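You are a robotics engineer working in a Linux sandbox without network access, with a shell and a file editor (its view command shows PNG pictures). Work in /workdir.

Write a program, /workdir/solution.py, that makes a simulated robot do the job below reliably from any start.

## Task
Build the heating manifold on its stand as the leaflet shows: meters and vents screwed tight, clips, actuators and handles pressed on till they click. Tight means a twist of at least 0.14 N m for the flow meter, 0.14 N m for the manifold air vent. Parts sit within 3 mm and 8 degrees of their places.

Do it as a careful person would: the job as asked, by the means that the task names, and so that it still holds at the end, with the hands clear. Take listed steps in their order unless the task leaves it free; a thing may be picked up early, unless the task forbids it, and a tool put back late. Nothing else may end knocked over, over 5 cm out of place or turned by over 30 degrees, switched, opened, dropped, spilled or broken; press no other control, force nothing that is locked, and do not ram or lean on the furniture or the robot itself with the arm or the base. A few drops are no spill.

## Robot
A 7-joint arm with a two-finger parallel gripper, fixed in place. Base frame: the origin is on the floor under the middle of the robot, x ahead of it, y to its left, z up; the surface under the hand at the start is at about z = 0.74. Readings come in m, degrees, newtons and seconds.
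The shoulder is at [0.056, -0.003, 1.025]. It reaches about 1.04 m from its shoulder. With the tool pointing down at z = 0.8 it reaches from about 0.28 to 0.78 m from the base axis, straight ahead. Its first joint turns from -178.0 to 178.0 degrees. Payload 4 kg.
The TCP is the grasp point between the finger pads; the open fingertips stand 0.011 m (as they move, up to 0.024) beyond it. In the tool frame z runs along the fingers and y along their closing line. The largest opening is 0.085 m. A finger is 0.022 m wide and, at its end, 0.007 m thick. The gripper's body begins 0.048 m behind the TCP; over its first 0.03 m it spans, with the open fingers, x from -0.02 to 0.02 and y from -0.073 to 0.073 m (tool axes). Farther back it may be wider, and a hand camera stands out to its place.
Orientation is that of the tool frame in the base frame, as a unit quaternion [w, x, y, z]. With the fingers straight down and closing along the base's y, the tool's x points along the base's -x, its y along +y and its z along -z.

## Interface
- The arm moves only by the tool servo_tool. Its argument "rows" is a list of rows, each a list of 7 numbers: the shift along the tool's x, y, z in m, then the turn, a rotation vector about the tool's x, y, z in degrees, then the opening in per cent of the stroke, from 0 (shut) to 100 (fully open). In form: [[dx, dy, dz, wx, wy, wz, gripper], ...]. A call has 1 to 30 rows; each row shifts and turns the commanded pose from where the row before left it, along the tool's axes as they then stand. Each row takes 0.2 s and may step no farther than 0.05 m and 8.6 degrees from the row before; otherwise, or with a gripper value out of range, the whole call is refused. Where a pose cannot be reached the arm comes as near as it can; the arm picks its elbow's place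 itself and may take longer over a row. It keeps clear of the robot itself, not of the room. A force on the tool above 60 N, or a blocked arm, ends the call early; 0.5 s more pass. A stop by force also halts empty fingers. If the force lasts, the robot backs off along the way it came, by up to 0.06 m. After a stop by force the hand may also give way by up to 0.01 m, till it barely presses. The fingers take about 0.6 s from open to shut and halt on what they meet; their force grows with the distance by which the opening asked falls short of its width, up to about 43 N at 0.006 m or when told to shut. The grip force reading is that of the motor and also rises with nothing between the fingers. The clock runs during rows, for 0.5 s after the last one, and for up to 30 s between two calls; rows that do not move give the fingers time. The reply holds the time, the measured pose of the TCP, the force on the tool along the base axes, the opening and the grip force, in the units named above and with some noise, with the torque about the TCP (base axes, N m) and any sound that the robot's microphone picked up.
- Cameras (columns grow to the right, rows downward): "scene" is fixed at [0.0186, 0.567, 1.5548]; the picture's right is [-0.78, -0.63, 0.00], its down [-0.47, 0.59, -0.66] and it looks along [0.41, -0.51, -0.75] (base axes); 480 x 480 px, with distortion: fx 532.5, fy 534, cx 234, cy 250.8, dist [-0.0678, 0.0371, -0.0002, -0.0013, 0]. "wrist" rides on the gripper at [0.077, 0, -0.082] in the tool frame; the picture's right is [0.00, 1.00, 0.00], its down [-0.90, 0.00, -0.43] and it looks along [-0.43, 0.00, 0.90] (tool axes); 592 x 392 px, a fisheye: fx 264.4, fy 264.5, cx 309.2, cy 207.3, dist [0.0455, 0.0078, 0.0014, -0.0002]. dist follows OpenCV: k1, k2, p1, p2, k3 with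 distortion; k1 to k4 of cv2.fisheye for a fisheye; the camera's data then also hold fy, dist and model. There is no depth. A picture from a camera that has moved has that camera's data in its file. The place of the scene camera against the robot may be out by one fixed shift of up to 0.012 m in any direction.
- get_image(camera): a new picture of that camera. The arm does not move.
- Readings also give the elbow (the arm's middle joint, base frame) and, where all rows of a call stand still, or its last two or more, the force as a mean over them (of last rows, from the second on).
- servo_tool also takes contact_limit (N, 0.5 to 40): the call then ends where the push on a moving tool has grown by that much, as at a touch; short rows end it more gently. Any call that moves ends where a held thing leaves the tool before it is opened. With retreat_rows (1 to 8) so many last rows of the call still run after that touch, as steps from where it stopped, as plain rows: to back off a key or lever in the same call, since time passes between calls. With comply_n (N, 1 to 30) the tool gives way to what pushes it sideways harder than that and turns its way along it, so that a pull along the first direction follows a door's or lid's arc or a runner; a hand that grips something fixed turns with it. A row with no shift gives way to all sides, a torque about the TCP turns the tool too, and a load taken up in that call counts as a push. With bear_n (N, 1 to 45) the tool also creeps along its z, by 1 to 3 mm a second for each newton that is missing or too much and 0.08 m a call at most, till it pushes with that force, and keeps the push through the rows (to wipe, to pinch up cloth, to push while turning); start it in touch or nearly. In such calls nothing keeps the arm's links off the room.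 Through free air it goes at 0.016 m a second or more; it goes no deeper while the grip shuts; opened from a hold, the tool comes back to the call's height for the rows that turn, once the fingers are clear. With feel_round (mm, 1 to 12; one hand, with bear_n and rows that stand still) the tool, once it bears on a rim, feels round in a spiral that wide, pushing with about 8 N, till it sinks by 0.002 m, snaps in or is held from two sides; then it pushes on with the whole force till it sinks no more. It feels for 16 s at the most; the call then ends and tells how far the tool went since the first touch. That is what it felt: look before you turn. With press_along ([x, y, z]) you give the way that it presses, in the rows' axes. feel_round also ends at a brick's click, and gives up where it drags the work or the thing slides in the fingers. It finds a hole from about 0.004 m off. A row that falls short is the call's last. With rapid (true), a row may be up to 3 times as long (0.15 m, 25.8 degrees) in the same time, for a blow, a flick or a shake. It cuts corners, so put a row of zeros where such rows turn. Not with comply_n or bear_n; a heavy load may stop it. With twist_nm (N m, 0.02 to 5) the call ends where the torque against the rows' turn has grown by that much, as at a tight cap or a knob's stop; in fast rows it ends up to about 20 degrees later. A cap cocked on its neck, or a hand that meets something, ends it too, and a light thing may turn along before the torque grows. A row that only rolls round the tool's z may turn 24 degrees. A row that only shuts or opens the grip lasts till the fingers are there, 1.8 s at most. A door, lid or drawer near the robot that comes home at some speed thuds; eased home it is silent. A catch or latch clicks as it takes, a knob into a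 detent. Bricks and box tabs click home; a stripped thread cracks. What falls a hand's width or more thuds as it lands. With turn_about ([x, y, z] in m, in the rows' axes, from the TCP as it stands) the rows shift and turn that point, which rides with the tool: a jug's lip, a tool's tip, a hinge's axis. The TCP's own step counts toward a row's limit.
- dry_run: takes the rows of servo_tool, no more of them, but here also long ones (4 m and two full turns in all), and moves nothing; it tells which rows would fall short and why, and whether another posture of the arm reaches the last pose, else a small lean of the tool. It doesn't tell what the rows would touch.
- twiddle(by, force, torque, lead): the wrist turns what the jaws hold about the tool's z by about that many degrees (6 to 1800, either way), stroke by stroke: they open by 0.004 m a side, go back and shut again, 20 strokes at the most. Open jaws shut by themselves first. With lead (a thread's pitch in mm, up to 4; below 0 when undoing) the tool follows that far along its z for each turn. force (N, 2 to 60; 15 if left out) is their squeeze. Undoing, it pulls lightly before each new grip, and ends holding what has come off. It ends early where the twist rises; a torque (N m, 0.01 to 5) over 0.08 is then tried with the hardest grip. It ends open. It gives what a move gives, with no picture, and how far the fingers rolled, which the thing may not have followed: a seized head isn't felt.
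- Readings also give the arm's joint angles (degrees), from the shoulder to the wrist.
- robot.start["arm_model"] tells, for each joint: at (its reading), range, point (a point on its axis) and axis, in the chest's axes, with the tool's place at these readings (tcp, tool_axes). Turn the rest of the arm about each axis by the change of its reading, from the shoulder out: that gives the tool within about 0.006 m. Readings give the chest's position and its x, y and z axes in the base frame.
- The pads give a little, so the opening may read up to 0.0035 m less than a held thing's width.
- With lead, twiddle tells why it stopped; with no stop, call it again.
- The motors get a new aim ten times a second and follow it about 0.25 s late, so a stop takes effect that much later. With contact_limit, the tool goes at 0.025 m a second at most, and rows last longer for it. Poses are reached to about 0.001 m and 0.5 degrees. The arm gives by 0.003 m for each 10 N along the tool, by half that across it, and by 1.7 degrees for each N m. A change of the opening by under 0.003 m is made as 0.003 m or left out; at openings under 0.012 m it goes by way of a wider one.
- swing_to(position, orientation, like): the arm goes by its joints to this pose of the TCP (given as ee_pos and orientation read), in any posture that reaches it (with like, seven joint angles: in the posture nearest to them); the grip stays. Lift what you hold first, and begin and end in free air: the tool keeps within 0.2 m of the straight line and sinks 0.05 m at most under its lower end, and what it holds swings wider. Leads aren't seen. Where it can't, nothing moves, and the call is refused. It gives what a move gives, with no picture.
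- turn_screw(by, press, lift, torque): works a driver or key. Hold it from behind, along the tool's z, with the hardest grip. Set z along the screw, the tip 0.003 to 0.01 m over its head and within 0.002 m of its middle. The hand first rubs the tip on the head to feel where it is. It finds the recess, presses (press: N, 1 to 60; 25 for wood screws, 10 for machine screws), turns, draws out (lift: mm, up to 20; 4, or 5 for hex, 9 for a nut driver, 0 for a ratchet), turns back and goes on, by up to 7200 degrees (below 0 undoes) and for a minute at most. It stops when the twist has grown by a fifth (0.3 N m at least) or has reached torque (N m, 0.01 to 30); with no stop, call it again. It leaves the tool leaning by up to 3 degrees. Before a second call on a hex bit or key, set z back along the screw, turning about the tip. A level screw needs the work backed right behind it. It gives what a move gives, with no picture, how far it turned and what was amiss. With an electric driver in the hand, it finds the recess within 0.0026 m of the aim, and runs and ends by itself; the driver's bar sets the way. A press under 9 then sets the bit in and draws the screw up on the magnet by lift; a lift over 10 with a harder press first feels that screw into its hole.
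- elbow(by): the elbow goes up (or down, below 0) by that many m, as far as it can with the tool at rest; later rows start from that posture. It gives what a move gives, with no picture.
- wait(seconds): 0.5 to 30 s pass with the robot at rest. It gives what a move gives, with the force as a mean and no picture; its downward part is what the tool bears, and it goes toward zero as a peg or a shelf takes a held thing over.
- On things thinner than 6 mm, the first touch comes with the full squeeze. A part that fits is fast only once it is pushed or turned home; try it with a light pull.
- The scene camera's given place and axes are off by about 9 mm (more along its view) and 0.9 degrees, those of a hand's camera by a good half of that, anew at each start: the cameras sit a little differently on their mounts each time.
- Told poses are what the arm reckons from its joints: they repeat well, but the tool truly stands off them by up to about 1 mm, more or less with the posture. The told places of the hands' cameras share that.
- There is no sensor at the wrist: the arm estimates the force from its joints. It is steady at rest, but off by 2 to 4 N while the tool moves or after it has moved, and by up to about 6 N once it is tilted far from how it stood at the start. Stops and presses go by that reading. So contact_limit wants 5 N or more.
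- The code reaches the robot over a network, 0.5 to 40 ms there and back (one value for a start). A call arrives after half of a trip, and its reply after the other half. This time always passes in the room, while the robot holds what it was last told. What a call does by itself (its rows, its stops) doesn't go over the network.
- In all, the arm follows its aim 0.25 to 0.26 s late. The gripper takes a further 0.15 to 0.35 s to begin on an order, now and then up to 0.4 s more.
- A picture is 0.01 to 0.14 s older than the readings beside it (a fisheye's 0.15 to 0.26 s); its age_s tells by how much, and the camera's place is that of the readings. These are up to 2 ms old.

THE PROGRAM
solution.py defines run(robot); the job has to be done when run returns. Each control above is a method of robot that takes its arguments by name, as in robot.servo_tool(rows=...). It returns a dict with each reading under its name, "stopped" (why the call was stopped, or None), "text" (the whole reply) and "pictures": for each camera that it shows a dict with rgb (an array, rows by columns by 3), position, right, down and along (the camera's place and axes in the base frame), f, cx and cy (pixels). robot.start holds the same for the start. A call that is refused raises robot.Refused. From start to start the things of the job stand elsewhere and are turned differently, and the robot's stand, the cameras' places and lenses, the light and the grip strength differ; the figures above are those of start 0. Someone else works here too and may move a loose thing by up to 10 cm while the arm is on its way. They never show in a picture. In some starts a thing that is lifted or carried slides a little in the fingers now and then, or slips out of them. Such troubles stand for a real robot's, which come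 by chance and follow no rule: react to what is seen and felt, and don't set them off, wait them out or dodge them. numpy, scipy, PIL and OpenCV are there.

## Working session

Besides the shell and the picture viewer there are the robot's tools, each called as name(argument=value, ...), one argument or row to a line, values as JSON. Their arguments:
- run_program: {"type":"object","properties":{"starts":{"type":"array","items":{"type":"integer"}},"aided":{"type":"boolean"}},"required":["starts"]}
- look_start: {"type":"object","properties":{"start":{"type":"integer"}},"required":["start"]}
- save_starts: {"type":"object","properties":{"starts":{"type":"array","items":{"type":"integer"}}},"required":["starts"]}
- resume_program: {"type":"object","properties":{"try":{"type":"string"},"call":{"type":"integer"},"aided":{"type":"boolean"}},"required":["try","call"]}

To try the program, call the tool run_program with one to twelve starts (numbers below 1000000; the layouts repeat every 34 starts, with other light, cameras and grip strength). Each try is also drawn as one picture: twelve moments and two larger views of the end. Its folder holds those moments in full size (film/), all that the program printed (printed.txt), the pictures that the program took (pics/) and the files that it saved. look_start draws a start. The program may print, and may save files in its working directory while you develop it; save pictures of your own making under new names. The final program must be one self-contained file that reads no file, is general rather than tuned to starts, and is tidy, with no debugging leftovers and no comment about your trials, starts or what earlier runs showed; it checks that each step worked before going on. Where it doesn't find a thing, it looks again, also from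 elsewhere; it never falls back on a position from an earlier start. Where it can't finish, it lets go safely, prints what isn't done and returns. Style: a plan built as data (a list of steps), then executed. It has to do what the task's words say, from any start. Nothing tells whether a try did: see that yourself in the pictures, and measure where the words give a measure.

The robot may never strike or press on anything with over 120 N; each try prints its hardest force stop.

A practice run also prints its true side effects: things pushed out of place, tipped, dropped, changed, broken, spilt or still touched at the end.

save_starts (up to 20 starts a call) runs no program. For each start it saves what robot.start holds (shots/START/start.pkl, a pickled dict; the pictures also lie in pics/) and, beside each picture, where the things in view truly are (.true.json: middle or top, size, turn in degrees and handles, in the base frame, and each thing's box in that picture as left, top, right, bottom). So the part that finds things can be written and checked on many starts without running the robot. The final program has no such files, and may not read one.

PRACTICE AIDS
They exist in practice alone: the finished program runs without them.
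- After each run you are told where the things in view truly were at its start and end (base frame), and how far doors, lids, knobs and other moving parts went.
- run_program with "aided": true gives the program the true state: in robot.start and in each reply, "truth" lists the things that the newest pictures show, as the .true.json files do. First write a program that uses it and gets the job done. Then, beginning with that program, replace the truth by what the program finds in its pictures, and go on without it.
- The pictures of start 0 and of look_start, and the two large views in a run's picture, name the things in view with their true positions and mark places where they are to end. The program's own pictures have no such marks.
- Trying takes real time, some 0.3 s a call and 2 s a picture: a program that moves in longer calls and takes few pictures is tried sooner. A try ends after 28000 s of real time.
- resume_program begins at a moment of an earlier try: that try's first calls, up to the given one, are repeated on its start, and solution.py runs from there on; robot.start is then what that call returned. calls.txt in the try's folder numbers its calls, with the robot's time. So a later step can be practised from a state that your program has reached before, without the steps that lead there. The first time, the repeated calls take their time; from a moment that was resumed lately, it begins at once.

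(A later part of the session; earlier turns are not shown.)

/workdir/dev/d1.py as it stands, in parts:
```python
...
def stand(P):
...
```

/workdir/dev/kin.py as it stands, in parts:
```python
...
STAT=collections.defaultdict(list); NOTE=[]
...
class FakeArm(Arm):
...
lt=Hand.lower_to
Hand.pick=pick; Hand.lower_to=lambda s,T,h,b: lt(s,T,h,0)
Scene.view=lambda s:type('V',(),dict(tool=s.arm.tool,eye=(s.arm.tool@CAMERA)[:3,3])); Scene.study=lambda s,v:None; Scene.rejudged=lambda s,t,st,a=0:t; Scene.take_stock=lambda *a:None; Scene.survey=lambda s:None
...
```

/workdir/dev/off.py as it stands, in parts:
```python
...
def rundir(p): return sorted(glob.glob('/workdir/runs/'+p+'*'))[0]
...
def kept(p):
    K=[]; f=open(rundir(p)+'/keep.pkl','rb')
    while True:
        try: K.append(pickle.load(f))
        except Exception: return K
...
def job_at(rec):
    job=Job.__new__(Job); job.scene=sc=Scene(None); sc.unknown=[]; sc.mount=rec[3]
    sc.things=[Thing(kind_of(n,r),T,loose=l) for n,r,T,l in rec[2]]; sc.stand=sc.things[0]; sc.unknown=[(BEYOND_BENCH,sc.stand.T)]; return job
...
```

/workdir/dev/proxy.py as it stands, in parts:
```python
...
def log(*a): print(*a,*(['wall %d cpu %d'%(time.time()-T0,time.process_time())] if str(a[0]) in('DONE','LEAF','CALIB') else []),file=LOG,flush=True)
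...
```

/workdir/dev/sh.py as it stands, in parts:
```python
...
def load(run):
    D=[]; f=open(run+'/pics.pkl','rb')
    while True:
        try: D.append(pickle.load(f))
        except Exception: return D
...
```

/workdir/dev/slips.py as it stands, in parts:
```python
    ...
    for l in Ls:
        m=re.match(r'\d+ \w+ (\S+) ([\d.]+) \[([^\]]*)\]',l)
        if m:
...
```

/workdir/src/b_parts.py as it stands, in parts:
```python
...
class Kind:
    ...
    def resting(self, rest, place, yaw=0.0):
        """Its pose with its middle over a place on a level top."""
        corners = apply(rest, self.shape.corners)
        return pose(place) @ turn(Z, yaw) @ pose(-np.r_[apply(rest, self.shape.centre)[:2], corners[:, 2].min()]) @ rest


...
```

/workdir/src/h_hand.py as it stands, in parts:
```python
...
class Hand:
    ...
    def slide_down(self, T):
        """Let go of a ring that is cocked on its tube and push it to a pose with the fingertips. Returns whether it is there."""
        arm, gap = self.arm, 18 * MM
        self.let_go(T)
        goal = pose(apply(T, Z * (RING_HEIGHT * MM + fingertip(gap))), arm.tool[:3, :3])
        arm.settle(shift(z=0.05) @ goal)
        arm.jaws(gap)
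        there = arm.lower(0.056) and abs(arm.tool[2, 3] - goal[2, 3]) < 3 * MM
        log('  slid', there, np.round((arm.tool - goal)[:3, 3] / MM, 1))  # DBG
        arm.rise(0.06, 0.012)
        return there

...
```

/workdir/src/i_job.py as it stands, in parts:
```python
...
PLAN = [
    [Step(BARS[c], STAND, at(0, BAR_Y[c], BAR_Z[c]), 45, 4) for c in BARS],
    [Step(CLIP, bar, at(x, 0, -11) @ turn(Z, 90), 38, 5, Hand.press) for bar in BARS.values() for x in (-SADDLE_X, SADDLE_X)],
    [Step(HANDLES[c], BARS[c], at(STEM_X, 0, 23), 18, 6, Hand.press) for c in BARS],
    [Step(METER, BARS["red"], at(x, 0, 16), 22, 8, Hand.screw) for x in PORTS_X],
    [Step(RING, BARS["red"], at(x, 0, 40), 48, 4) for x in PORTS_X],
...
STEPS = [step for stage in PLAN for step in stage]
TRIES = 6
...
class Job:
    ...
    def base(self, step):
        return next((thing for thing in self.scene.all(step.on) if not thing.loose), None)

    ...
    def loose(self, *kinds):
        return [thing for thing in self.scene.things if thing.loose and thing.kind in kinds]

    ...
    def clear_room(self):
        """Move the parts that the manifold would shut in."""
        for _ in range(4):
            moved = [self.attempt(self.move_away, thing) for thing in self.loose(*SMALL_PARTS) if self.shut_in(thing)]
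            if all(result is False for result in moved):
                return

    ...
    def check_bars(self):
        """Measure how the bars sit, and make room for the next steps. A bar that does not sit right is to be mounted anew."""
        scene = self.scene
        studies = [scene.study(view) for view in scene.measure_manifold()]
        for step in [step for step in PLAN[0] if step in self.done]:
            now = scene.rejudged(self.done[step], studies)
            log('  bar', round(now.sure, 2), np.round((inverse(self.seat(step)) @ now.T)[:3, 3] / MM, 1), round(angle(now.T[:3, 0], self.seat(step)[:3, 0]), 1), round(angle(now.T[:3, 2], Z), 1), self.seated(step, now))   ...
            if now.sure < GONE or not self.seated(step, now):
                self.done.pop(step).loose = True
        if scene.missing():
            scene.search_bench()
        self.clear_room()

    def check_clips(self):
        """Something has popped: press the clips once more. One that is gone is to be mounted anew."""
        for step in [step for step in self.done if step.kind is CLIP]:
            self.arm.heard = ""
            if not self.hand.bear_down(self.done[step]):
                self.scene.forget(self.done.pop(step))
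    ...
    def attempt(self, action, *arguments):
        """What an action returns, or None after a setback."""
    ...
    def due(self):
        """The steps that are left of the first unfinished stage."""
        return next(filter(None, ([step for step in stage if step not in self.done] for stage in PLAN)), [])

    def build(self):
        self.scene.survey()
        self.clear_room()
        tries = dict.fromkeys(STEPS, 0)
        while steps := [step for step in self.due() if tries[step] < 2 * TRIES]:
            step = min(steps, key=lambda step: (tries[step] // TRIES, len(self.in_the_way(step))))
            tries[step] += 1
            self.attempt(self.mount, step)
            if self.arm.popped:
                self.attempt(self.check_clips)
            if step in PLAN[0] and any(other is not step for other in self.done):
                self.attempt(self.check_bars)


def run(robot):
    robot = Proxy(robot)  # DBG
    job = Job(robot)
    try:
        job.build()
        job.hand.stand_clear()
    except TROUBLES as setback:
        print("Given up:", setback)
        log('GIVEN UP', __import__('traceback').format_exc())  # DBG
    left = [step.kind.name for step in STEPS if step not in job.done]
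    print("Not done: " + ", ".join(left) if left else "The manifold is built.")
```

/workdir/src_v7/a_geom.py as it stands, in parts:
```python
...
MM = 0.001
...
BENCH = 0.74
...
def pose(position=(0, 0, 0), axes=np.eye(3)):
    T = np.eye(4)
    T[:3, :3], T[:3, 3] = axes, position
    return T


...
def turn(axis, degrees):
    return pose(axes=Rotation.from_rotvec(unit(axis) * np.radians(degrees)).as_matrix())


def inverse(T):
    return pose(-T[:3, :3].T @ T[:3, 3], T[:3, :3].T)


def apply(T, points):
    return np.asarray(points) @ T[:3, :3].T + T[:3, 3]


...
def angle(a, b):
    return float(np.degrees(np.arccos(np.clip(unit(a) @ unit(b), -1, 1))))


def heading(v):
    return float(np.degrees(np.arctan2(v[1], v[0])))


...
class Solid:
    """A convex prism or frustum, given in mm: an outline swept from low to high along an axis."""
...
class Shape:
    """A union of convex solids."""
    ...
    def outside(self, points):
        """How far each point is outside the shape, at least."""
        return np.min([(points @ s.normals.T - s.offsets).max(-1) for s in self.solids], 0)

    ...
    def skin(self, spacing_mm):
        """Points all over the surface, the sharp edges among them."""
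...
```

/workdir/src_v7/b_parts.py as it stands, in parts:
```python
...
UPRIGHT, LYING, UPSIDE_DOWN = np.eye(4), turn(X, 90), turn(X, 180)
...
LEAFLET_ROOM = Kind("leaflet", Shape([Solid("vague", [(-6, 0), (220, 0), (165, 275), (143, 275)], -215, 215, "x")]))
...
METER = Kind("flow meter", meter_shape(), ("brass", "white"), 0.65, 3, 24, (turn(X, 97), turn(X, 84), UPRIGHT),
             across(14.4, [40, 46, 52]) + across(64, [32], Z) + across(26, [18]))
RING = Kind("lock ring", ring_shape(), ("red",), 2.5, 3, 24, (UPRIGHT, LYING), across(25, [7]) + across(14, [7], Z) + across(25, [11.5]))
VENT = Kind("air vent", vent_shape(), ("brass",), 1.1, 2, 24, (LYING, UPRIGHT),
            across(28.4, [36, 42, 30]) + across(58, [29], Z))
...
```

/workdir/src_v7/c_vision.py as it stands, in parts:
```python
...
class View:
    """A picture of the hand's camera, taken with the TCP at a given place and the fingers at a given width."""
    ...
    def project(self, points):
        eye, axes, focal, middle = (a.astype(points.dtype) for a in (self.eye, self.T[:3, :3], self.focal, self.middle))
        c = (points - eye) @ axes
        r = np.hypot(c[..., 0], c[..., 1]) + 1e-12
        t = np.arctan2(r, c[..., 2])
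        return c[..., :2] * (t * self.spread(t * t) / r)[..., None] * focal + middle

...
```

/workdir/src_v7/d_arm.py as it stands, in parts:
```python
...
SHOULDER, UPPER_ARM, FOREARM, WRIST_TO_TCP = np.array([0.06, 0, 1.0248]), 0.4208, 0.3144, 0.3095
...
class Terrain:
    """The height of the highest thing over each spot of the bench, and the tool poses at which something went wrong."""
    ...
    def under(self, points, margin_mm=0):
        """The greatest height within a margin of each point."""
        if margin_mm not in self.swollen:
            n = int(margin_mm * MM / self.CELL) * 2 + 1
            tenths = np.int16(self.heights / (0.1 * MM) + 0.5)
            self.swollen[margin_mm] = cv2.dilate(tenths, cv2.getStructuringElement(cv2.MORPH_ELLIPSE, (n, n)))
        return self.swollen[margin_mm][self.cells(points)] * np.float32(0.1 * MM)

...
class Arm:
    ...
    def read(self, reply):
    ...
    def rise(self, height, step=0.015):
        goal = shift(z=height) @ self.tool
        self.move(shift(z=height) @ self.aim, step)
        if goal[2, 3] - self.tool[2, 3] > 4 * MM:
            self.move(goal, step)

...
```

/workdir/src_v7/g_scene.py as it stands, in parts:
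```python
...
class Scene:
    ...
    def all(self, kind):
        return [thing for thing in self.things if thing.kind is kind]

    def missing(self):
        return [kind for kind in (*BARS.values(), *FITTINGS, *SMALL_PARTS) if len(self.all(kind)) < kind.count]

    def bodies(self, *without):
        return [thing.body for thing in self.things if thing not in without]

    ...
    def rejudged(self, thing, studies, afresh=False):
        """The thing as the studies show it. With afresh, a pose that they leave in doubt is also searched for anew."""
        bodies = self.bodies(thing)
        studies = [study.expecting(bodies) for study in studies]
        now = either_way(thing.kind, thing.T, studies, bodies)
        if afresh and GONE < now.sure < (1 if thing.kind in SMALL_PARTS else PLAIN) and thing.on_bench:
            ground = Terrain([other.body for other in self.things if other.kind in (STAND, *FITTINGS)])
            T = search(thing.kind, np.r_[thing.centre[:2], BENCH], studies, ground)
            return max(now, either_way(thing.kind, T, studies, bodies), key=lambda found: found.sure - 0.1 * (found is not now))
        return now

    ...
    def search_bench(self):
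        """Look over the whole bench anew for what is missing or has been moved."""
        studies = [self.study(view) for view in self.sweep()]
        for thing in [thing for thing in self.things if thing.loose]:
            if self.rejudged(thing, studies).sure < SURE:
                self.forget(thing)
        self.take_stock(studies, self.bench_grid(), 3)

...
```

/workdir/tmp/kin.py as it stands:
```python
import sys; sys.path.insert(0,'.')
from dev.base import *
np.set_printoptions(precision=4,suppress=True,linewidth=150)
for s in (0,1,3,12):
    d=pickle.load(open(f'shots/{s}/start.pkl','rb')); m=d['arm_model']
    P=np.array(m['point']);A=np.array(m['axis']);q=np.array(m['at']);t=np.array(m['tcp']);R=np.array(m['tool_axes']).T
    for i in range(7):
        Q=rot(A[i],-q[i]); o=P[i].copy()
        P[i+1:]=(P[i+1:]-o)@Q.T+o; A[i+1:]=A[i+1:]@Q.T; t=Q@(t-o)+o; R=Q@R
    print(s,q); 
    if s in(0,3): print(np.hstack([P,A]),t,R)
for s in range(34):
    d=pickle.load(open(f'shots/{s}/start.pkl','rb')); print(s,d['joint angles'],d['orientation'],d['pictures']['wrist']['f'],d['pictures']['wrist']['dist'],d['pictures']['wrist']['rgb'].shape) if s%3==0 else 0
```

```bash
cd /workdir; cat > tmp/e.py <<'E'
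from dev.ed import *
sub('h_hand','arm, gap = self.arm, 18 * MM','arm, gap = self.arm, 19 * MM')
sub('i_job','''                self.done.pop(step).loose = True
        if scene.missing():
            scene.search_bench()
        self.clear_room()
''','''                self.done.pop(step).loose = True
        if not self.adrift():
            if scene.missing():
                scene.search_bench()
            self.clear_room()

    def adrift(self):
        """The parts that were fitted to a bar which has since left its saddles."""
        return [step for step in self.done if not self.base(step)]
''')
sub('i_job','''        while steps := [step for step in self.due() if tries[step] < 2 * TRIES]:
''','''        while not self.adrift() and (steps := [step for step in self.due() if tries[step] < 2 * TRIES]):
''')
sub('i_job','''            if self.arm.popped:
                self.attempt(self.check_clips)
            if step in PLAN[0] and any(other is not step for other in self.done):
''','''            if popped := self.arm.popped:
                self.attempt(self.check_clips)
            if popped or step in PLAN[0] and any(other is not step for other in self.done):
''')
sub('i_job','''if step not in job.done]''','''if step not in job.done or step in job.adrift()]''')
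E
./py -m tmp.e; cat dev/slip2.py | head -40; cat dev/lib.py
```

```text
from dev.off import *
import re
for r in sorted(sum([glob.glob('/workdir/runs/'+p+'*') for p in sys.argv[1:]],[])):
    try: Ls=open(r+'/log.txt').read().split('\n')
    except Exception: continue
    if not any(l.startswith('SETBACK') and ('slipped' in l or 'left the tool' in l) for l in Ls): continue
    D=load(r); pic=0; mv=''; hist=[]
    for l in Ls:
        m=re.match(r'\d+ PIC (\d+)',l)
        if m: pic=int(m[1])
        if re.match(r'\d+ (swing|servo|wait) ',l): hist.append(l)
        m=re.match(r'(MOVE|ASIDE) (\w+ ?[a-z]*) (True|False)?',l)
        if m: mv=l; name=m[2].strip().split()[-1]
        if l.startswith('SETBACK') and ('slipped' in l or 'left the tool' in l):
            print(r.split('/')[-1],mv[:75])
            for h in hist[-2:]: print('     ',re.sub(r'F \[[^\]]*\]|q \[[^\]]*\]','',h)[:140])
            get=lambda i:[tuple(np.int32(np.round(np.array(x['centre'])*1000)).tolist())+(x.get('tilt'),) for x in (D[i]['truth'] or []) if name in x['name']]
            b=sum([get(i) for i in range(max(pic-25,0),pic+1)],[])
            for i in range(pic+1,min(pic+30,len(D))):
                a=[x for x in get(i) if not any(np.abs(np.subtract(x[:3],y[:3])).max()<3 for y in b)]
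                if a: print('      landed',a,i-pic); break
import sys,pickle,glob,time,json; sys.path.insert(0,'/workdir')
def log(*a): print(*a)
RESUME=("",-1)
def keep(*a): pass
for f in sorted(glob.glob('/workdir/src/*.py')): exec(compile(open(f).read(),f,'exec'))
from dev.tools import sheet
np.set_printoptions(precision=2,suppress=True,linewidth=170)
```

```bash
cd /workdir; for r in runs/03[89]* runs/04[02]*; do grep -h "^  searched" $r/log.txt | grep -v "\[\]" | sed 's/  searched //; s/\.0//g; s/\[\[/[/; s/\]\]/]/' | cut -c1-60 | head -6 | tr '\n' ';'; echo; done | grep -v '^$'
```

```text
flow bar [-347, 464, 44, 10];
flow meter [-173, 4, 11, 97];actuator [263, -73, 20, 90];
red handle [220, 11, 11, 180];flow meter [-463, -1, 11, 97];air vent [-314, -89, 14, 90];
saddle clip [298, 227, 18, 180];saddle clip [345, -91, 8, 90];flow meter [-395, 127, 11, 97];
flow bar [-29, -76, 46, 0];return bar [-8, -45, 63, 0];actuator [400, 83, 20, 90];
saddle clip [366, -99, 8, 90];
lock ring [-273, -7, 7, 0];
saddle clip [360, -81, 8, 90];blue handle [233, 5, 8, 90];flow meter [520, -187, 11, 97];
saddle clip [-274, 183, 8, 90];air vent [-236, 100, 14, 90];air vent [-253, -2, 14, 90];
flow meter [-392, -87, 11, 97];actuator [439, -238, 25, 0];
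flow meter [321, 17, 11, 97];actuator [117, -140, 20, 90];actuator [269, -12, 20, 90];
flow meter [224, -117, 11, 97];
return bar [-6, -45, 63, 0];flow bar [-190, -191, 47, 15];blue handle [158, 50, 8, 90];blue handle [446, 17, 8, 90];flow meter [-341, -30, 11, 97];flow meter [-496, -227, 11, 97];
saddle clip [481, 130, 18, 180];saddle clip [-213, 212, 8, 90];
red handle [116, 133, 8, 90];saddle clip [-500, -158, 8, 90];
saddle clip [-30, -160, 8, 90], [-164, -4, 18, 180];
saddle clip [86, 176, 8, 90];air vent [-230, 316, 14, 90];
return bar [304, 54, 37, 0];red handle [156, 203, 10, 133];flow meter [-488, 29, 11, 97];lock ring [-298, -133, 7, 0];air vent [-251, -78, 14, 90];
flow meter [-215, -133, 12, 89];actuator [167, 79, 20, 90];
```

```bash
cd /workdir; ls runs/042_start77 runs/042_start77/film; cat dev/sh.py; grep -n "searched air vent" -B12 runs/042_start77/log.txt | cut -c1-150 | head -40; python3 - <<'E'
import json
d=json.load(open('/workdir/shots/9/pics/000_scene.true.json')) if __import__('os').path.exists('/workdir/shots/9/pics/000_scene.true.json') else None
print([ (t['name'],t.get('size')) for t in (d if isinstance(d,list) else d.get('things',[]))] if d else None)
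E
```

```text
runs/042_start77:
calls.txt
film
film.png
keep.pkl
log.txt
pics
pics.pkl
printed.txt
solution.py

runs/042_start77/film:
00_0s.png
01_62s.png
02_155s.png
03_235s.png
04_378s.png
05_582s.png
06_898s.png
07_1163s.png
08_1432s.png
09_1732s.png
10_2129s.png
11_2602s.png
import pickle,sys,glob
sys.path.insert(0,'/workdir')
from dev.tools import sheet
def load(run):
    D=[]; f=open(run+'/pics.pkl','rb')
    while True:
        try: D.append(pickle.load(f))
        except Exception: return D
if __name__=='__main__':
    a=sys.argv[1:]; run=sorted(glob.glob('/workdir/runs/*'))[-1]
    if a and '_' in a[0]: run=sorted(glob.glob('/workdir/runs/'+a.pop(0)+'*'))[0]
    full=a and a[0]=='f' and a.pop(0)
    D=load(run); k=[int(x) for x in a] or range(len(D))
    sheet([D[i]['pic']['rgb'] if full else D[i]['pic']['rgb'][60:380,130:490] for i in k],3 if full else 4,labels=['%d %s'%(i,D[i]['tag'][5:]) for i in k],scale=0.9 if full else 1)
1332-1235 servo order<move<travel 2313.9 [730.4 319.1 905.7] F [-0.4, -1.9, -0.3] w 0.0256 0.6 heard: thud stopped in row 5: the held thing left the t
1333-SETBACK stopped in row 5: the held thing left the tool; the commanded pose is now the measured one 
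1334-1236 servo order<hold<jaws 2314.8 [730.5 319.2 905.7] F [-0.4, -1.9, -0.1] w 0.0256 0.0
1335-1237 servo order<hold<grip 2315.7 [730.6 319.2 905.7] F [-0.4, -2.0, -0.1] w 0.0256 0.1
1336-1238 servo order<hold<jaws 2317.2 [730.5 319.2 905.8] F [-0.4, -2.0, -0.1] w 0.0 40.6
1337-1239 servo order<hold<grip 2318.2 [730.5 319.2 905.8] F [-0.4, -2.0, -0.1] w 0.0 40.7
1338-1240 swing swing<travel<look_at 2321.9 [731.2 241.  896.8] F [-0.8, 0.3, 1.2] q [12, 62, -2, 33, -16, 81, 80] w 0.0 40.6
1339-1242 PIC 195 view<look_at<look_round
1340-1243 swing swing<travel<look_at 2325.4 [691.8 331.5 910.5] F [0.4, -1.0, 1.4] q [36, 63, 2, 28, 16, 85, 55] w 0.0 41.2
1341-1245 PIC 196 view<look_at<look_round
1342-  recheck holder  0.7 3.09 [-0.5 -0.4 -0. ]
1343-  FIND air vent 1 [(0.81, 840, 281, 754), (0.03, 468, 457, 773)]
1344:  searched air vent [[-230.0, 316.0, 14.0, 90]]
[('flow bar', [0.305, 0.04, 0.073]), ('return bar', [0.305, 0.04, 0.073]), ('red lock ring', [0.025, 0.025, 0.014]), ('red lock ring', [0.025, 0.025, 0.014]), ('red lock ring', [0.025, 0.025, 0.014]), ('saddle clip', [0.016, 0.051, 0.036]), ('saddle clip', [0.016, 0.051, 0.036]), ('saddle clip', [0.016, 0.051, 0.036]), ('saddle clip', [0.016, 0.051, 0.036]), ('flow meter', [0.028, 0.024, 0.064]), ('valve actuator', [0.04, 0.04, 0.05]), ('flow meter', [0.028, 0.024, 0.064]), ('valve actuator', [0.04, 0.04, 0.05]), ('flow meter', [0.028, 0.024, 0.064]), ('valve actuator', [0.04, 0.04, 0.05]), ('manifold air vent', [0.029, 0.029, 0.058])]
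```

```bash
cd /workdir; ./py dev/sh.py 042_start77 f 195 196 197 198 199 200
```

```text
(no output)
```

View /workdir/tmp/m.png

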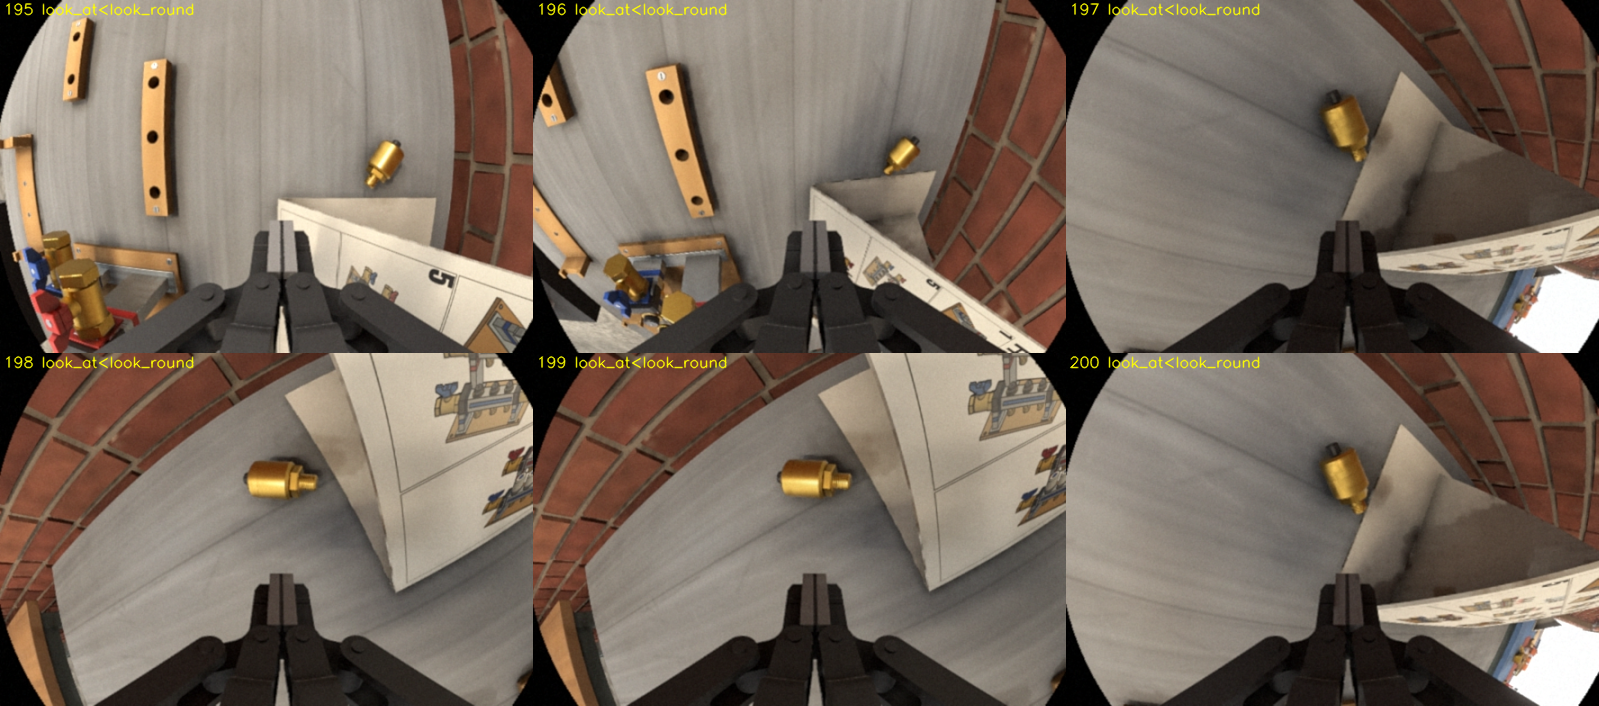

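View /workdir/runs/042_start77/film/11_2602s.png

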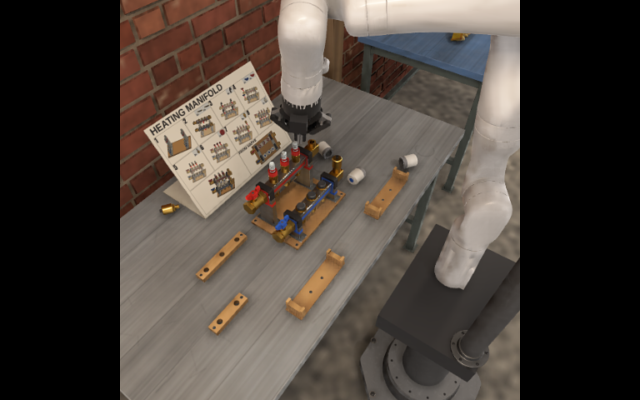

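```bash
cd /workdir; cat > dev/dz.py <<'E'
"""dead zones: dz.py OUT first last  (seeds) | dz.py OUT f IN (rerun the failures of IN)"""
from dev.kin import *
import os
def recs():
    if os.path.exists('/workdir/tmp/recs.pkl'): return pickle.load(open('/workdir/tmp/recs.pkl','rb'))
    R=[]
    for r in sorted(glob.glob('/workdir/runs/03[89]*')+glob.glob('/workdir/runs/04[02]*')):
        K=[k for k in kept(r.split('/')[-1]) if k[1]=='scene']
        for a,b in zip(K,K[1:]):
            new=set(b[4])-set(a[4])
            if len(new)==1 and len(a[4])>=2 and set(a[4])<=set(b[4]) and min(new)>=2: R.append((a,min(new),r[-7:]))
    pickle.dump(R,open('/workdir/tmp/recs.pkl','wb')); return R
R=recs()
def make(seed):
    rng=np.random.default_rng(seed)
    while True:
        rec,i,name=R[rng.integers(len(R))]; step=STEPS[i]
        job=job_at(rec); job.scene.arm=job.arm=FakeArm(); job.hand=Hand(job.arm,job.scene); sc=job.scene
        job.done={STEPS[a]:sc.things[b] for a,b in rec[4].items()}
        parts=job.loose(step.kind)
        if parts: break
    seat=job.seat(step); th=min(parts,key=lambda t:np.linalg.norm(t.centre-seat[:3,3])); k=th.kind
    sc.things=[t for t in sc.things if t is th or not(t.kind is k and t.loose)]
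    room=sc.all(LEAFLET_ROOM)[0]; te=Terrain(sc.bodies(th,room)); sheet_=Shape([Solid("paper", [(0, 0), (4, 0), (149, 267), (145, 267)], -210, 210, "x")])
    u=rng.uniform(); o=th.centre if u<0.5 else seat[:3,3] if u<0.8 else th.centre+(seat[:3,3]-th.centre)*rng.uniform()
    d=apply(turn(Z,rng.uniform(0,360)),X); dist=min(rng.exponential(0.09)+0.01,0.28)
    rest={METER:k.rests[0],VENT:LYING,RING:UPRIGHT}.get(k) 
    if rest is None: rest=LYING if rng.uniform()<0.65 else k.rests[rng.integers(len(k.rests))]
    T0=k.resting(rest,np.r_[o[:2],BENCH],rng.uniform(0,360)); skin=apply(T0,k.shape.skin(4)); last=None
    for s in np.arange(0,0.5,0.002):
        P=skin+d*s; h=te.under(P); inl=apply(inverse(room.T),P)
        free=(sheet_.outside(inl)>0.5*MM).all()
        low=P[:,2].min()
        if free and h.max()<BENCH+1e-4: z=0
        elif free and h.max()<BENCH+0.0125 and h.min()>BENCH+0.009 and (last is None or last[1]): z=h.max()-BENCH
        elif last is not None and not(last[1] and h.max()<BENCH+0.0125): break
        else: continue
        last=(s,z)
        if s>=dist and (s>last[0]-1): 
            if rng.uniform()<0.3: break
    if last is None: return make(seed+100000)
    th.T=pose(d*last[0]+Z*last[1])@T0
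    return job,step,th,name
def trial(seed):
    job,step,th,name=make(seed); S=inverse(job.scene.stand.T); p=apply(S,th.centre); T=S@th.T; reach=np.linalg.norm((th.centre-SHOULDER)[:2])
    lx=apply(inverse(job.scene.all(LEAFLET_ROOM)[0].T),th.centre)
    STAT.clear(); NOTE.clear(); t=time.time()
    if not(abs(p[0])<0.645 and -0.27<p[1]<0.41): return dict(seed=seed,kind=th.kind.name,p=p,ok=None,reach=reach,lx=lx)
    for _ in range(3):
        job.attempt(job.mount,step)
        if step in job.done: break
    return dict(seed=seed,kind=th.kind.name,p=p,lx=lx,tilt=angle(T[:3,2],Z),yaw=heading(T[:3,2]),ok=step in job.done,reach=reach,notes=[n[:28] for n in NOTE],t=time.time()-t,moves=len(STAT['moves']))
if __name__=='__main__':
    a=sys.argv; O=[]
    if a[2]=='f':
        seeds=[o['seed'] for n in a[3].split(',') for o in pickle.load(open('/workdir/tmp/%s.pkl'%n,'rb')) if o['ok'] is False]
        if len(a)>4: seeds=seeds[int(a[4])::2]
    elif a[2]=='s': seeds=list(map(int,a[3:]))
    else: seeds=range(int(a[2]),int(a[3]))
    for s in seeds:
        o=trial(s); O.append(o)
        if o['ok'] is False or a[2] in 'fs': print(s,o['ok'],o['kind'],np.int32(o['p']*1000),'leaf',np.int32(o['lx'][:2]*1000),'tilt %d yaw %d reach %.2f %ds'%(o['tilt'],o['yaw'],o['reach'],o['t']),dict(collections.Counter(n.split()[0] if n[0]!='S' else n[8:] for n in o['notes'])),flush=True)
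    pickle.dump(O,open('/workdir/tmp/%s.pkl'%a[1],'wb'))
    print(len(O),collections.Counter(o['ok'] for o in O),'pushed',sum(any(n.startswith('PUSH') for n in o.get('notes',[])) for o in O))
E
cat >> dev/kin.py <<'E'
E
./py - <<'E'
import re
s=open('/workdir/dev/kin.py').read()
if 'Hand.draw_up' not in s:
    s=s.replace("Hand.pick=pick;","Hand.draw_up=lambda s,h,*a:s.arm.rise(h); Hand.pick=pick;")
    open('/workdir/dev/kin.py','w').write(s)
E
time ./py -m dev.dz z0 0 12
```

```text
7 False saddle clip [154  27  18] leaf [ 197 -141] tilt 179 yaw 34 reach 0.57 7s {'ASIDE': 1, 'no saddle clip can b': 3}
12 Counter({True: 10, False: 1, None: 1}) pushed 1
real	0m41.078s
user	0m40.480s
sys	0m0.568s
```

```bash
cd /workdir; (timeout 570 ./py -m dev.dz z1 0 170 > tmp/z1.txt 2>&1 &  timeout 570 ./py -m dev.dz z2 170 340 > tmp/z2.txt 2>&1; wait); cat tmp/z1.txt tmp/z2.txt
```

```text
7 False saddle clip [154  27  18] leaf [ 197 -141] tilt 179 yaw 34 reach 0.57 7s {'ASIDE': 1, 'no saddle clip can b': 3}
26 False blue handle [ 223 -239    7] leaf [ 214 -440] tilt 90 yaw -162 reach 0.18 3s {'no blue handle can b': 3}
39 False blue handle [-142  105    7] leaf [-218  -78] tilt 90 yaw -120 reach 0.70 3s {'no blue handle can b': 3}
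40 False actuator [38 -4 35] leaf [  39 -223] tilt 179 yaw 25 reach 0.53 7s {'no actuator can be b': 3}
61 False red handle [-50   2  18] leaf [ -51 -217] tilt 89 yaw 0 reach 0.47 0s {'no red handle can be': 3}
63 False flow meter [-171  -25   10] leaf [-151 -235] tilt 96 yaw 62 reach 0.50 13s {'no flow meter can be': 3}
65 False lock ring [19 16 17] leaf [   8 -193] tilt 0 yaw -126 reach 0.50 3s {'no lock ring can be ': 3}
71 False flow meter [58 -6 23] leaf [ 100 -172] tilt 96 yaw 28 reach 0.53 3s {'no flow meter can be': 3}
179 False flow meter [-11 178  11] leaf [-86  -8] tilt 96 yaw 6 reach 0.76 14s {'no flow meter can be': 3}
183 False saddle clip [-33  18  35] leaf [-111 -168] tilt 89 yaw -5 reach 0.60 1s {'no saddle clip can b': 3}
192 False saddle clip [-90   0  30] leaf [  -9 -192] tilt 179 yaw 96 reach 0.47 0s {'no saddle clip can b': 3}
200 False blue handle [-26 111   7] leaf [ -26 -109] tilt 90 yaw 153 reach 0.69 3s {'no blue handle can b': 3}
209 False flow meter [68  1 23] leaf [  44 -198] tilt 97 yaw 4 reach 0.60 5s {'no flow meter can be': 3}
210 False red handle [-158    0    7] leaf [-121 -201] tilt 90 yaw -156 reach 0.62 3s {'ASIDE': 1, 'no red handle can be': 3}
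211 False saddle clip [211 221   8] leaf [204   8] tilt 89 yaw -1 reach 0.75 0s {'no saddle clip can b': 3}
213 False lock ring [26 12 17] leaf [  15 -196] tilt 0 yaw -126 reach 0.49 3s {'no lock ring can be ': 3}
215 False flow meter [-203   38   10] leaf [-219 -173] tilt 97 yaw -171 reach 0.61 14s {'no flow meter can be': 3}
```

```bash
cd /workdir; cat > tmp/q2.py <<'E'
from dev.off import *
import re
for r in sorted(glob.glob('/workdir/runs/03[89]*')+glob.glob('/workdir/runs/04[02]*')):
    Ls=open(r+'/log.txt').read().split('\n'); K=[k for k in kept(r.split('/')[-1]) if k[1]=='scene']
    if not K: continue
    S=inverse(K[0][2][0][2]); pos=None; out=[]; tag=''
    for l in Ls:
        m=re.match(r'\d+ \w+ (\S+) ([\d.]+) \[([^\]]*)\]',l)
        if m: prev=pos; pos=np.array(m[3].split(),float)*MM; tag=m[1]
        if l.startswith('SETBACK') and ('slipped' in l or 'left the tool' in l): out.append([np.int32(apply(S,pos)*1000),tag.split('<')[-1]])
        if l.startswith('  searched') and out and len(out[-1])==2: out[-1].append(l[11:].replace('.0',''))
    for o in out[:5]: print(r[-7:],*o)
E
./py -m tmp.q2 | cut -c1-110
```

```text
start15 [-17  42 272] carry flow bar []
start16 [-226    5   80] grip flow meter [[-173, 4, 11, 97]]
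start16 [245  -8  92] travel actuator [[263, -73, 20, 90]]
start32 [ 85  20 211] carry red handle [[220, 11, 11, 180]]
start32 [-440  -56  105] carry flow meter [[-463, -1, 11, 97]]
start32 [-127  -95  203] carry air vent [[-314, -89, 14, 90]]
_start6 [315 -61  75] travel saddle clip [[345, -91, 8, 90]]
_start6 [-383  126   80] grip flow meter [[-395, 127, 11, 97]]
_start7 [-12  45 193] travel flow bar [[-29, -76, 46, 0]]
_start7 [-12 -44 119] lower_to return bar [[-8, -45, 63, 0]]
_start7 [359  66  72] carry actuator [[400, 83, 20, 90]]
_start8 [363 -86  77] travel saddle clip [[366, -99, 8, 90]]
start37 [ -5  45 246] grip lock ring [[-273, -7, 7, 0]]
start42 [367 -75  58] carry saddle clip [[360, -81, 8, 90]]
start42 [-132  -44  142] grip blue handle [[233, 5, 8, 90]]
start42 [ 455 -169   82] grip flow meter [[520, -187, 11, 97]]
start48 [-293  174   78] grip saddle clip [[-274, 183, 8, 90]]
start48 [-263  107   79] carry air vent [[-236, 100, 14, 90]]
start48 [-267  -64   87] carry air vent [[-253, -2, 14, 90]]
start52 [-337 -125  103] carry flow meter [[-392, -87, 11, 97]]
start53 [396 -58  89] swing flow meter [[321, 17, 11, 97]]
start53 [342 -93  83] travel actuator [[117, -140, 20, 90]]
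start53 [240 -41 134] travel actuator [[269, -12, 20, 90]]
start54 [233 -61  82] rise flow meter [[224, -117, 11, 97]]
start57 [-12 -45 135] travel return bar [[-6, -45, 63, 0]]
start57 [-196 -189  114] rise flow bar [[-190, -191, 47, 15]]
start57 [155  49 205] carry blue handle [[158, 50, 8, 90]]
start57 [241  40 199] travel blue handle [[446, 17, 8, 90]]
start57 [-268    8  181] carry flow meter [[-341, -30, 11, 97]]
start60 [417  92  81] carry saddle clip [[481, 130, 18, 180]]
start60 [-263  147  153] carry saddle clip [[-213, 212, 8, 90]]
start61 [184  91  80] carry red handle [[116, 133, 8, 90]]
start61 [-352 -123  112] carry saddle clip [[-500, -158, 8, 90]]
start61 [  29 -104   87] rise actuator []
start77 [ 63 109 197] carry saddle clip [[86, 176, 8, 90]]
start77 [-268  206  165] travel air vent [[-230, 316, 14, 90]]
start83 [303  48 187] travel return bar [[304, 54, 37, 0]]
start83 [ 74 151 177] carry red handle [[156, 203, 10, 133]]
start83 [-482   33   43] pick flow meter [[-488, 29, 11, 97]]
start83 [-304 -129   80] rise lock ring [[-298, -133, 7, 0]]
start83 [-227  -11  156] travel air vent [[-251, -78, 14, 90]]
start99 [-188 -105   81] rise flow meter [[-215, -133, 12, 89]]
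```

```bash
cd /workdir; sed -n '/^class Shape/,$p' src/a_geom.py | head -75; cat > tmp/q3.py <<'E'
from dev.off import *
import cv2
K=[k for k in kept('042_start77') if k[1]=='scene']; job=job_at(K[-1]); D=load(rundir('042_start77')); room=job.scene.all(LEAFLET_ROOM)[0]
ims=[]
for i in (195,196,197,198):
    d=D[i]; v=View(d['pic'],d['p'],d['w'],K[-1][3]); im=np.ascontiguousarray(d['pic']['rgb'].copy()); im=cv2.resize(im,None,fx=2,fy=2)
    for y in range(0,221,20):
        p=v.project(apply(room.T,np.array([[-0.21,y*MM,0]])))[0]; cv2.circle(im,tuple(np.int32(p*2)),2,(255,0,0) if y%100 else (0,0,255),-1)
    for s in np.linspace(0,1,12):
        p=v.project(apply(room.T,np.array([[-0.21,s*.146,s*.267]])))[0]; cv2.circle(im,tuple(np.int32(p*2)),2,(0,255,0),-1)
    ims.append(im[60:660,400:1184])
cv2.imwrite('tmp/m.png',np.vstack([np.hstack(ims[:2]),np.hstack(ims[2:])])[:,:,::-1])
E
./py -m tmp.q3
```

```text
class Shape:
    """A union of convex solids."""

    def __init__(self, solids):
        self.solids = solids
        self.corners = np.vstack([s.corners for s in solids])
        self.edges = np.vstack([s.edges for s in solids])
        self.sides = np.vstack([s.sides for s in solids])
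        self.sharp = (self.sides[:, 0] * self.sides[:, 1]).sum(1) < 0.9
        self.centre = (self.corners.min(0) + self.corners.max(0)) / 2
        self.radius = np.linalg.norm(self.corners - self.centre, axis=1).max()

    def outside(self, points):
        """How far each point is outside the shape, at least."""
        return np.min([(points @ s.normals.T - s.offsets).max(-1) for s in self.solids], 0)

    @functools.lru_cache(None)
    def skin(self, spacing_mm):
        """Points all over the surface, the sharp edges among them."""
        spacing, found = spacing_mm * MM, []
        for s in self.solids:
            found += [np.linspace(a, b, int(np.linalg.norm(b - a) / spacing) + 2) for a, b in s.edges]
        for s in self.solids:
            sides = [np.linspace(a, b, int((b - a) / spacing) + 2) for a, b in zip(s.corners.min(0), s.corners.max(0))]
            grid = np.stack(np.meshgrid(*sides), -1).reshape(-1, 3)
            height = grid @ s.normals.T - s.offsets
            near = (height.max(1) < 1e-6) & (height.max(1) > -spacing * 0.7)
            found.append(grid[near] - s.normals[height[near].argmax(1)] * height[near].max(1, keepdims=True))
        points = np.vstack(found)
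        points = points[self.outside(points) > -0.5 * MM]
        return points[np.unique(np.floor(points / spacing * 1.4 + 0.01), axis=0, return_index=True)[1]]

    def facets(self):
        """Points spread evenly over the surface, with normals and materials; rare materials have longer normals."""
        rng, found = np.random.default_rng(0), []
        for way in unit(np.array([v for v in itertools.product((-1, 0, 1), repeat=3) if any(v)])):
            origin = self.centre + way * self.radius * 30
            across = np.linalg.svd(way[None])[2][1:]
            rays = unit(self.centre + rng.uniform(-1, 1, (600, 2)) @ across * self.radius - origin)
            depth, material, normal = self.cast(origin, rays)
            k = np.isfinite(depth) & (material != VAGUE)
            found.append(np.c_[origin + rays[k] * depth[k, None], normal[k], material[k]])
        found = rng.permutation(np.vstack(found))[:6000]
        chosen, far = [], np.full(len(found), np.inf)
        for _ in range(int(150 + 1500 * self.radius)):
            chosen.append(found[far.argmax()])
            far = np.minimum(far, np.linalg.norm((found - chosen[-1])[:, :6] * np.repeat([1, 2 * MM], 3), axis=1))
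        chosen = np.array(chosen, np.float32)
        material = chosen[:, 6].astype(int)
        weight = np.float32(np.maximum(np.bincount(material) / len(chosen), 0.06)[material, None] ** -0.5)
        return chosen[:, :3], chosen[:, 3:6] * weight * 4 / weight.sum(), material

    def ridges(self):
        """Points spread along the outer edges: places, directions, the normals on both sides, and sharpness."""
        length = np.linalg.norm(self.edges[:, 1] - self.edges[:, 0], axis=1)
        length *= np.concatenate([np.full(len(s.edges), s.material != VAGUE) for s in self.solids])
        marks = (np.arange(900) + 0.5) / 900 * length.sum()
        k = np.searchsorted(np.cumsum(length), marks)
        along = self.edges[k, 1] - self.edges[k, 0]
        points = self.edges[k, 1] - along * ((np.cumsum(length)[k] - marks) / length[k])[:, None]
        outer = np.all([self.outside(points + (self.sides[k, i] - 0.3 * self.sides[k, 1 - i]) * 0.5 * MM) > 0 for i in (0, 1)], 0)
        keep = np.nonzero(outer)[0]
        keep = keep[::int(self.sharp[k[keep]].sum() / (120 + 1000 * self.radius)) + 1]
        return np.float32(points[keep]), np.float32(unit(along[keep])), np.float32(self.sides[k[keep]]), self.sharp[k[keep]]

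    def cast(self, origin, rays):
        """Distance along each unit ray to the first solid (inf: none), its material and its normal there."""
        depth, material, normal = np.full(len(rays), np.inf), np.zeros(len(rays), int), np.zeros_like(rays)
        for s in self.solids:
            to = s.centre - origin
            k = np.nonzero(to @ to - np.maximum(rays @ to, 0) ** 2 < s.radius ** 2)[0]
            if len(k):
                slope = rays[k] @ s.normals.T + 1e-12
```

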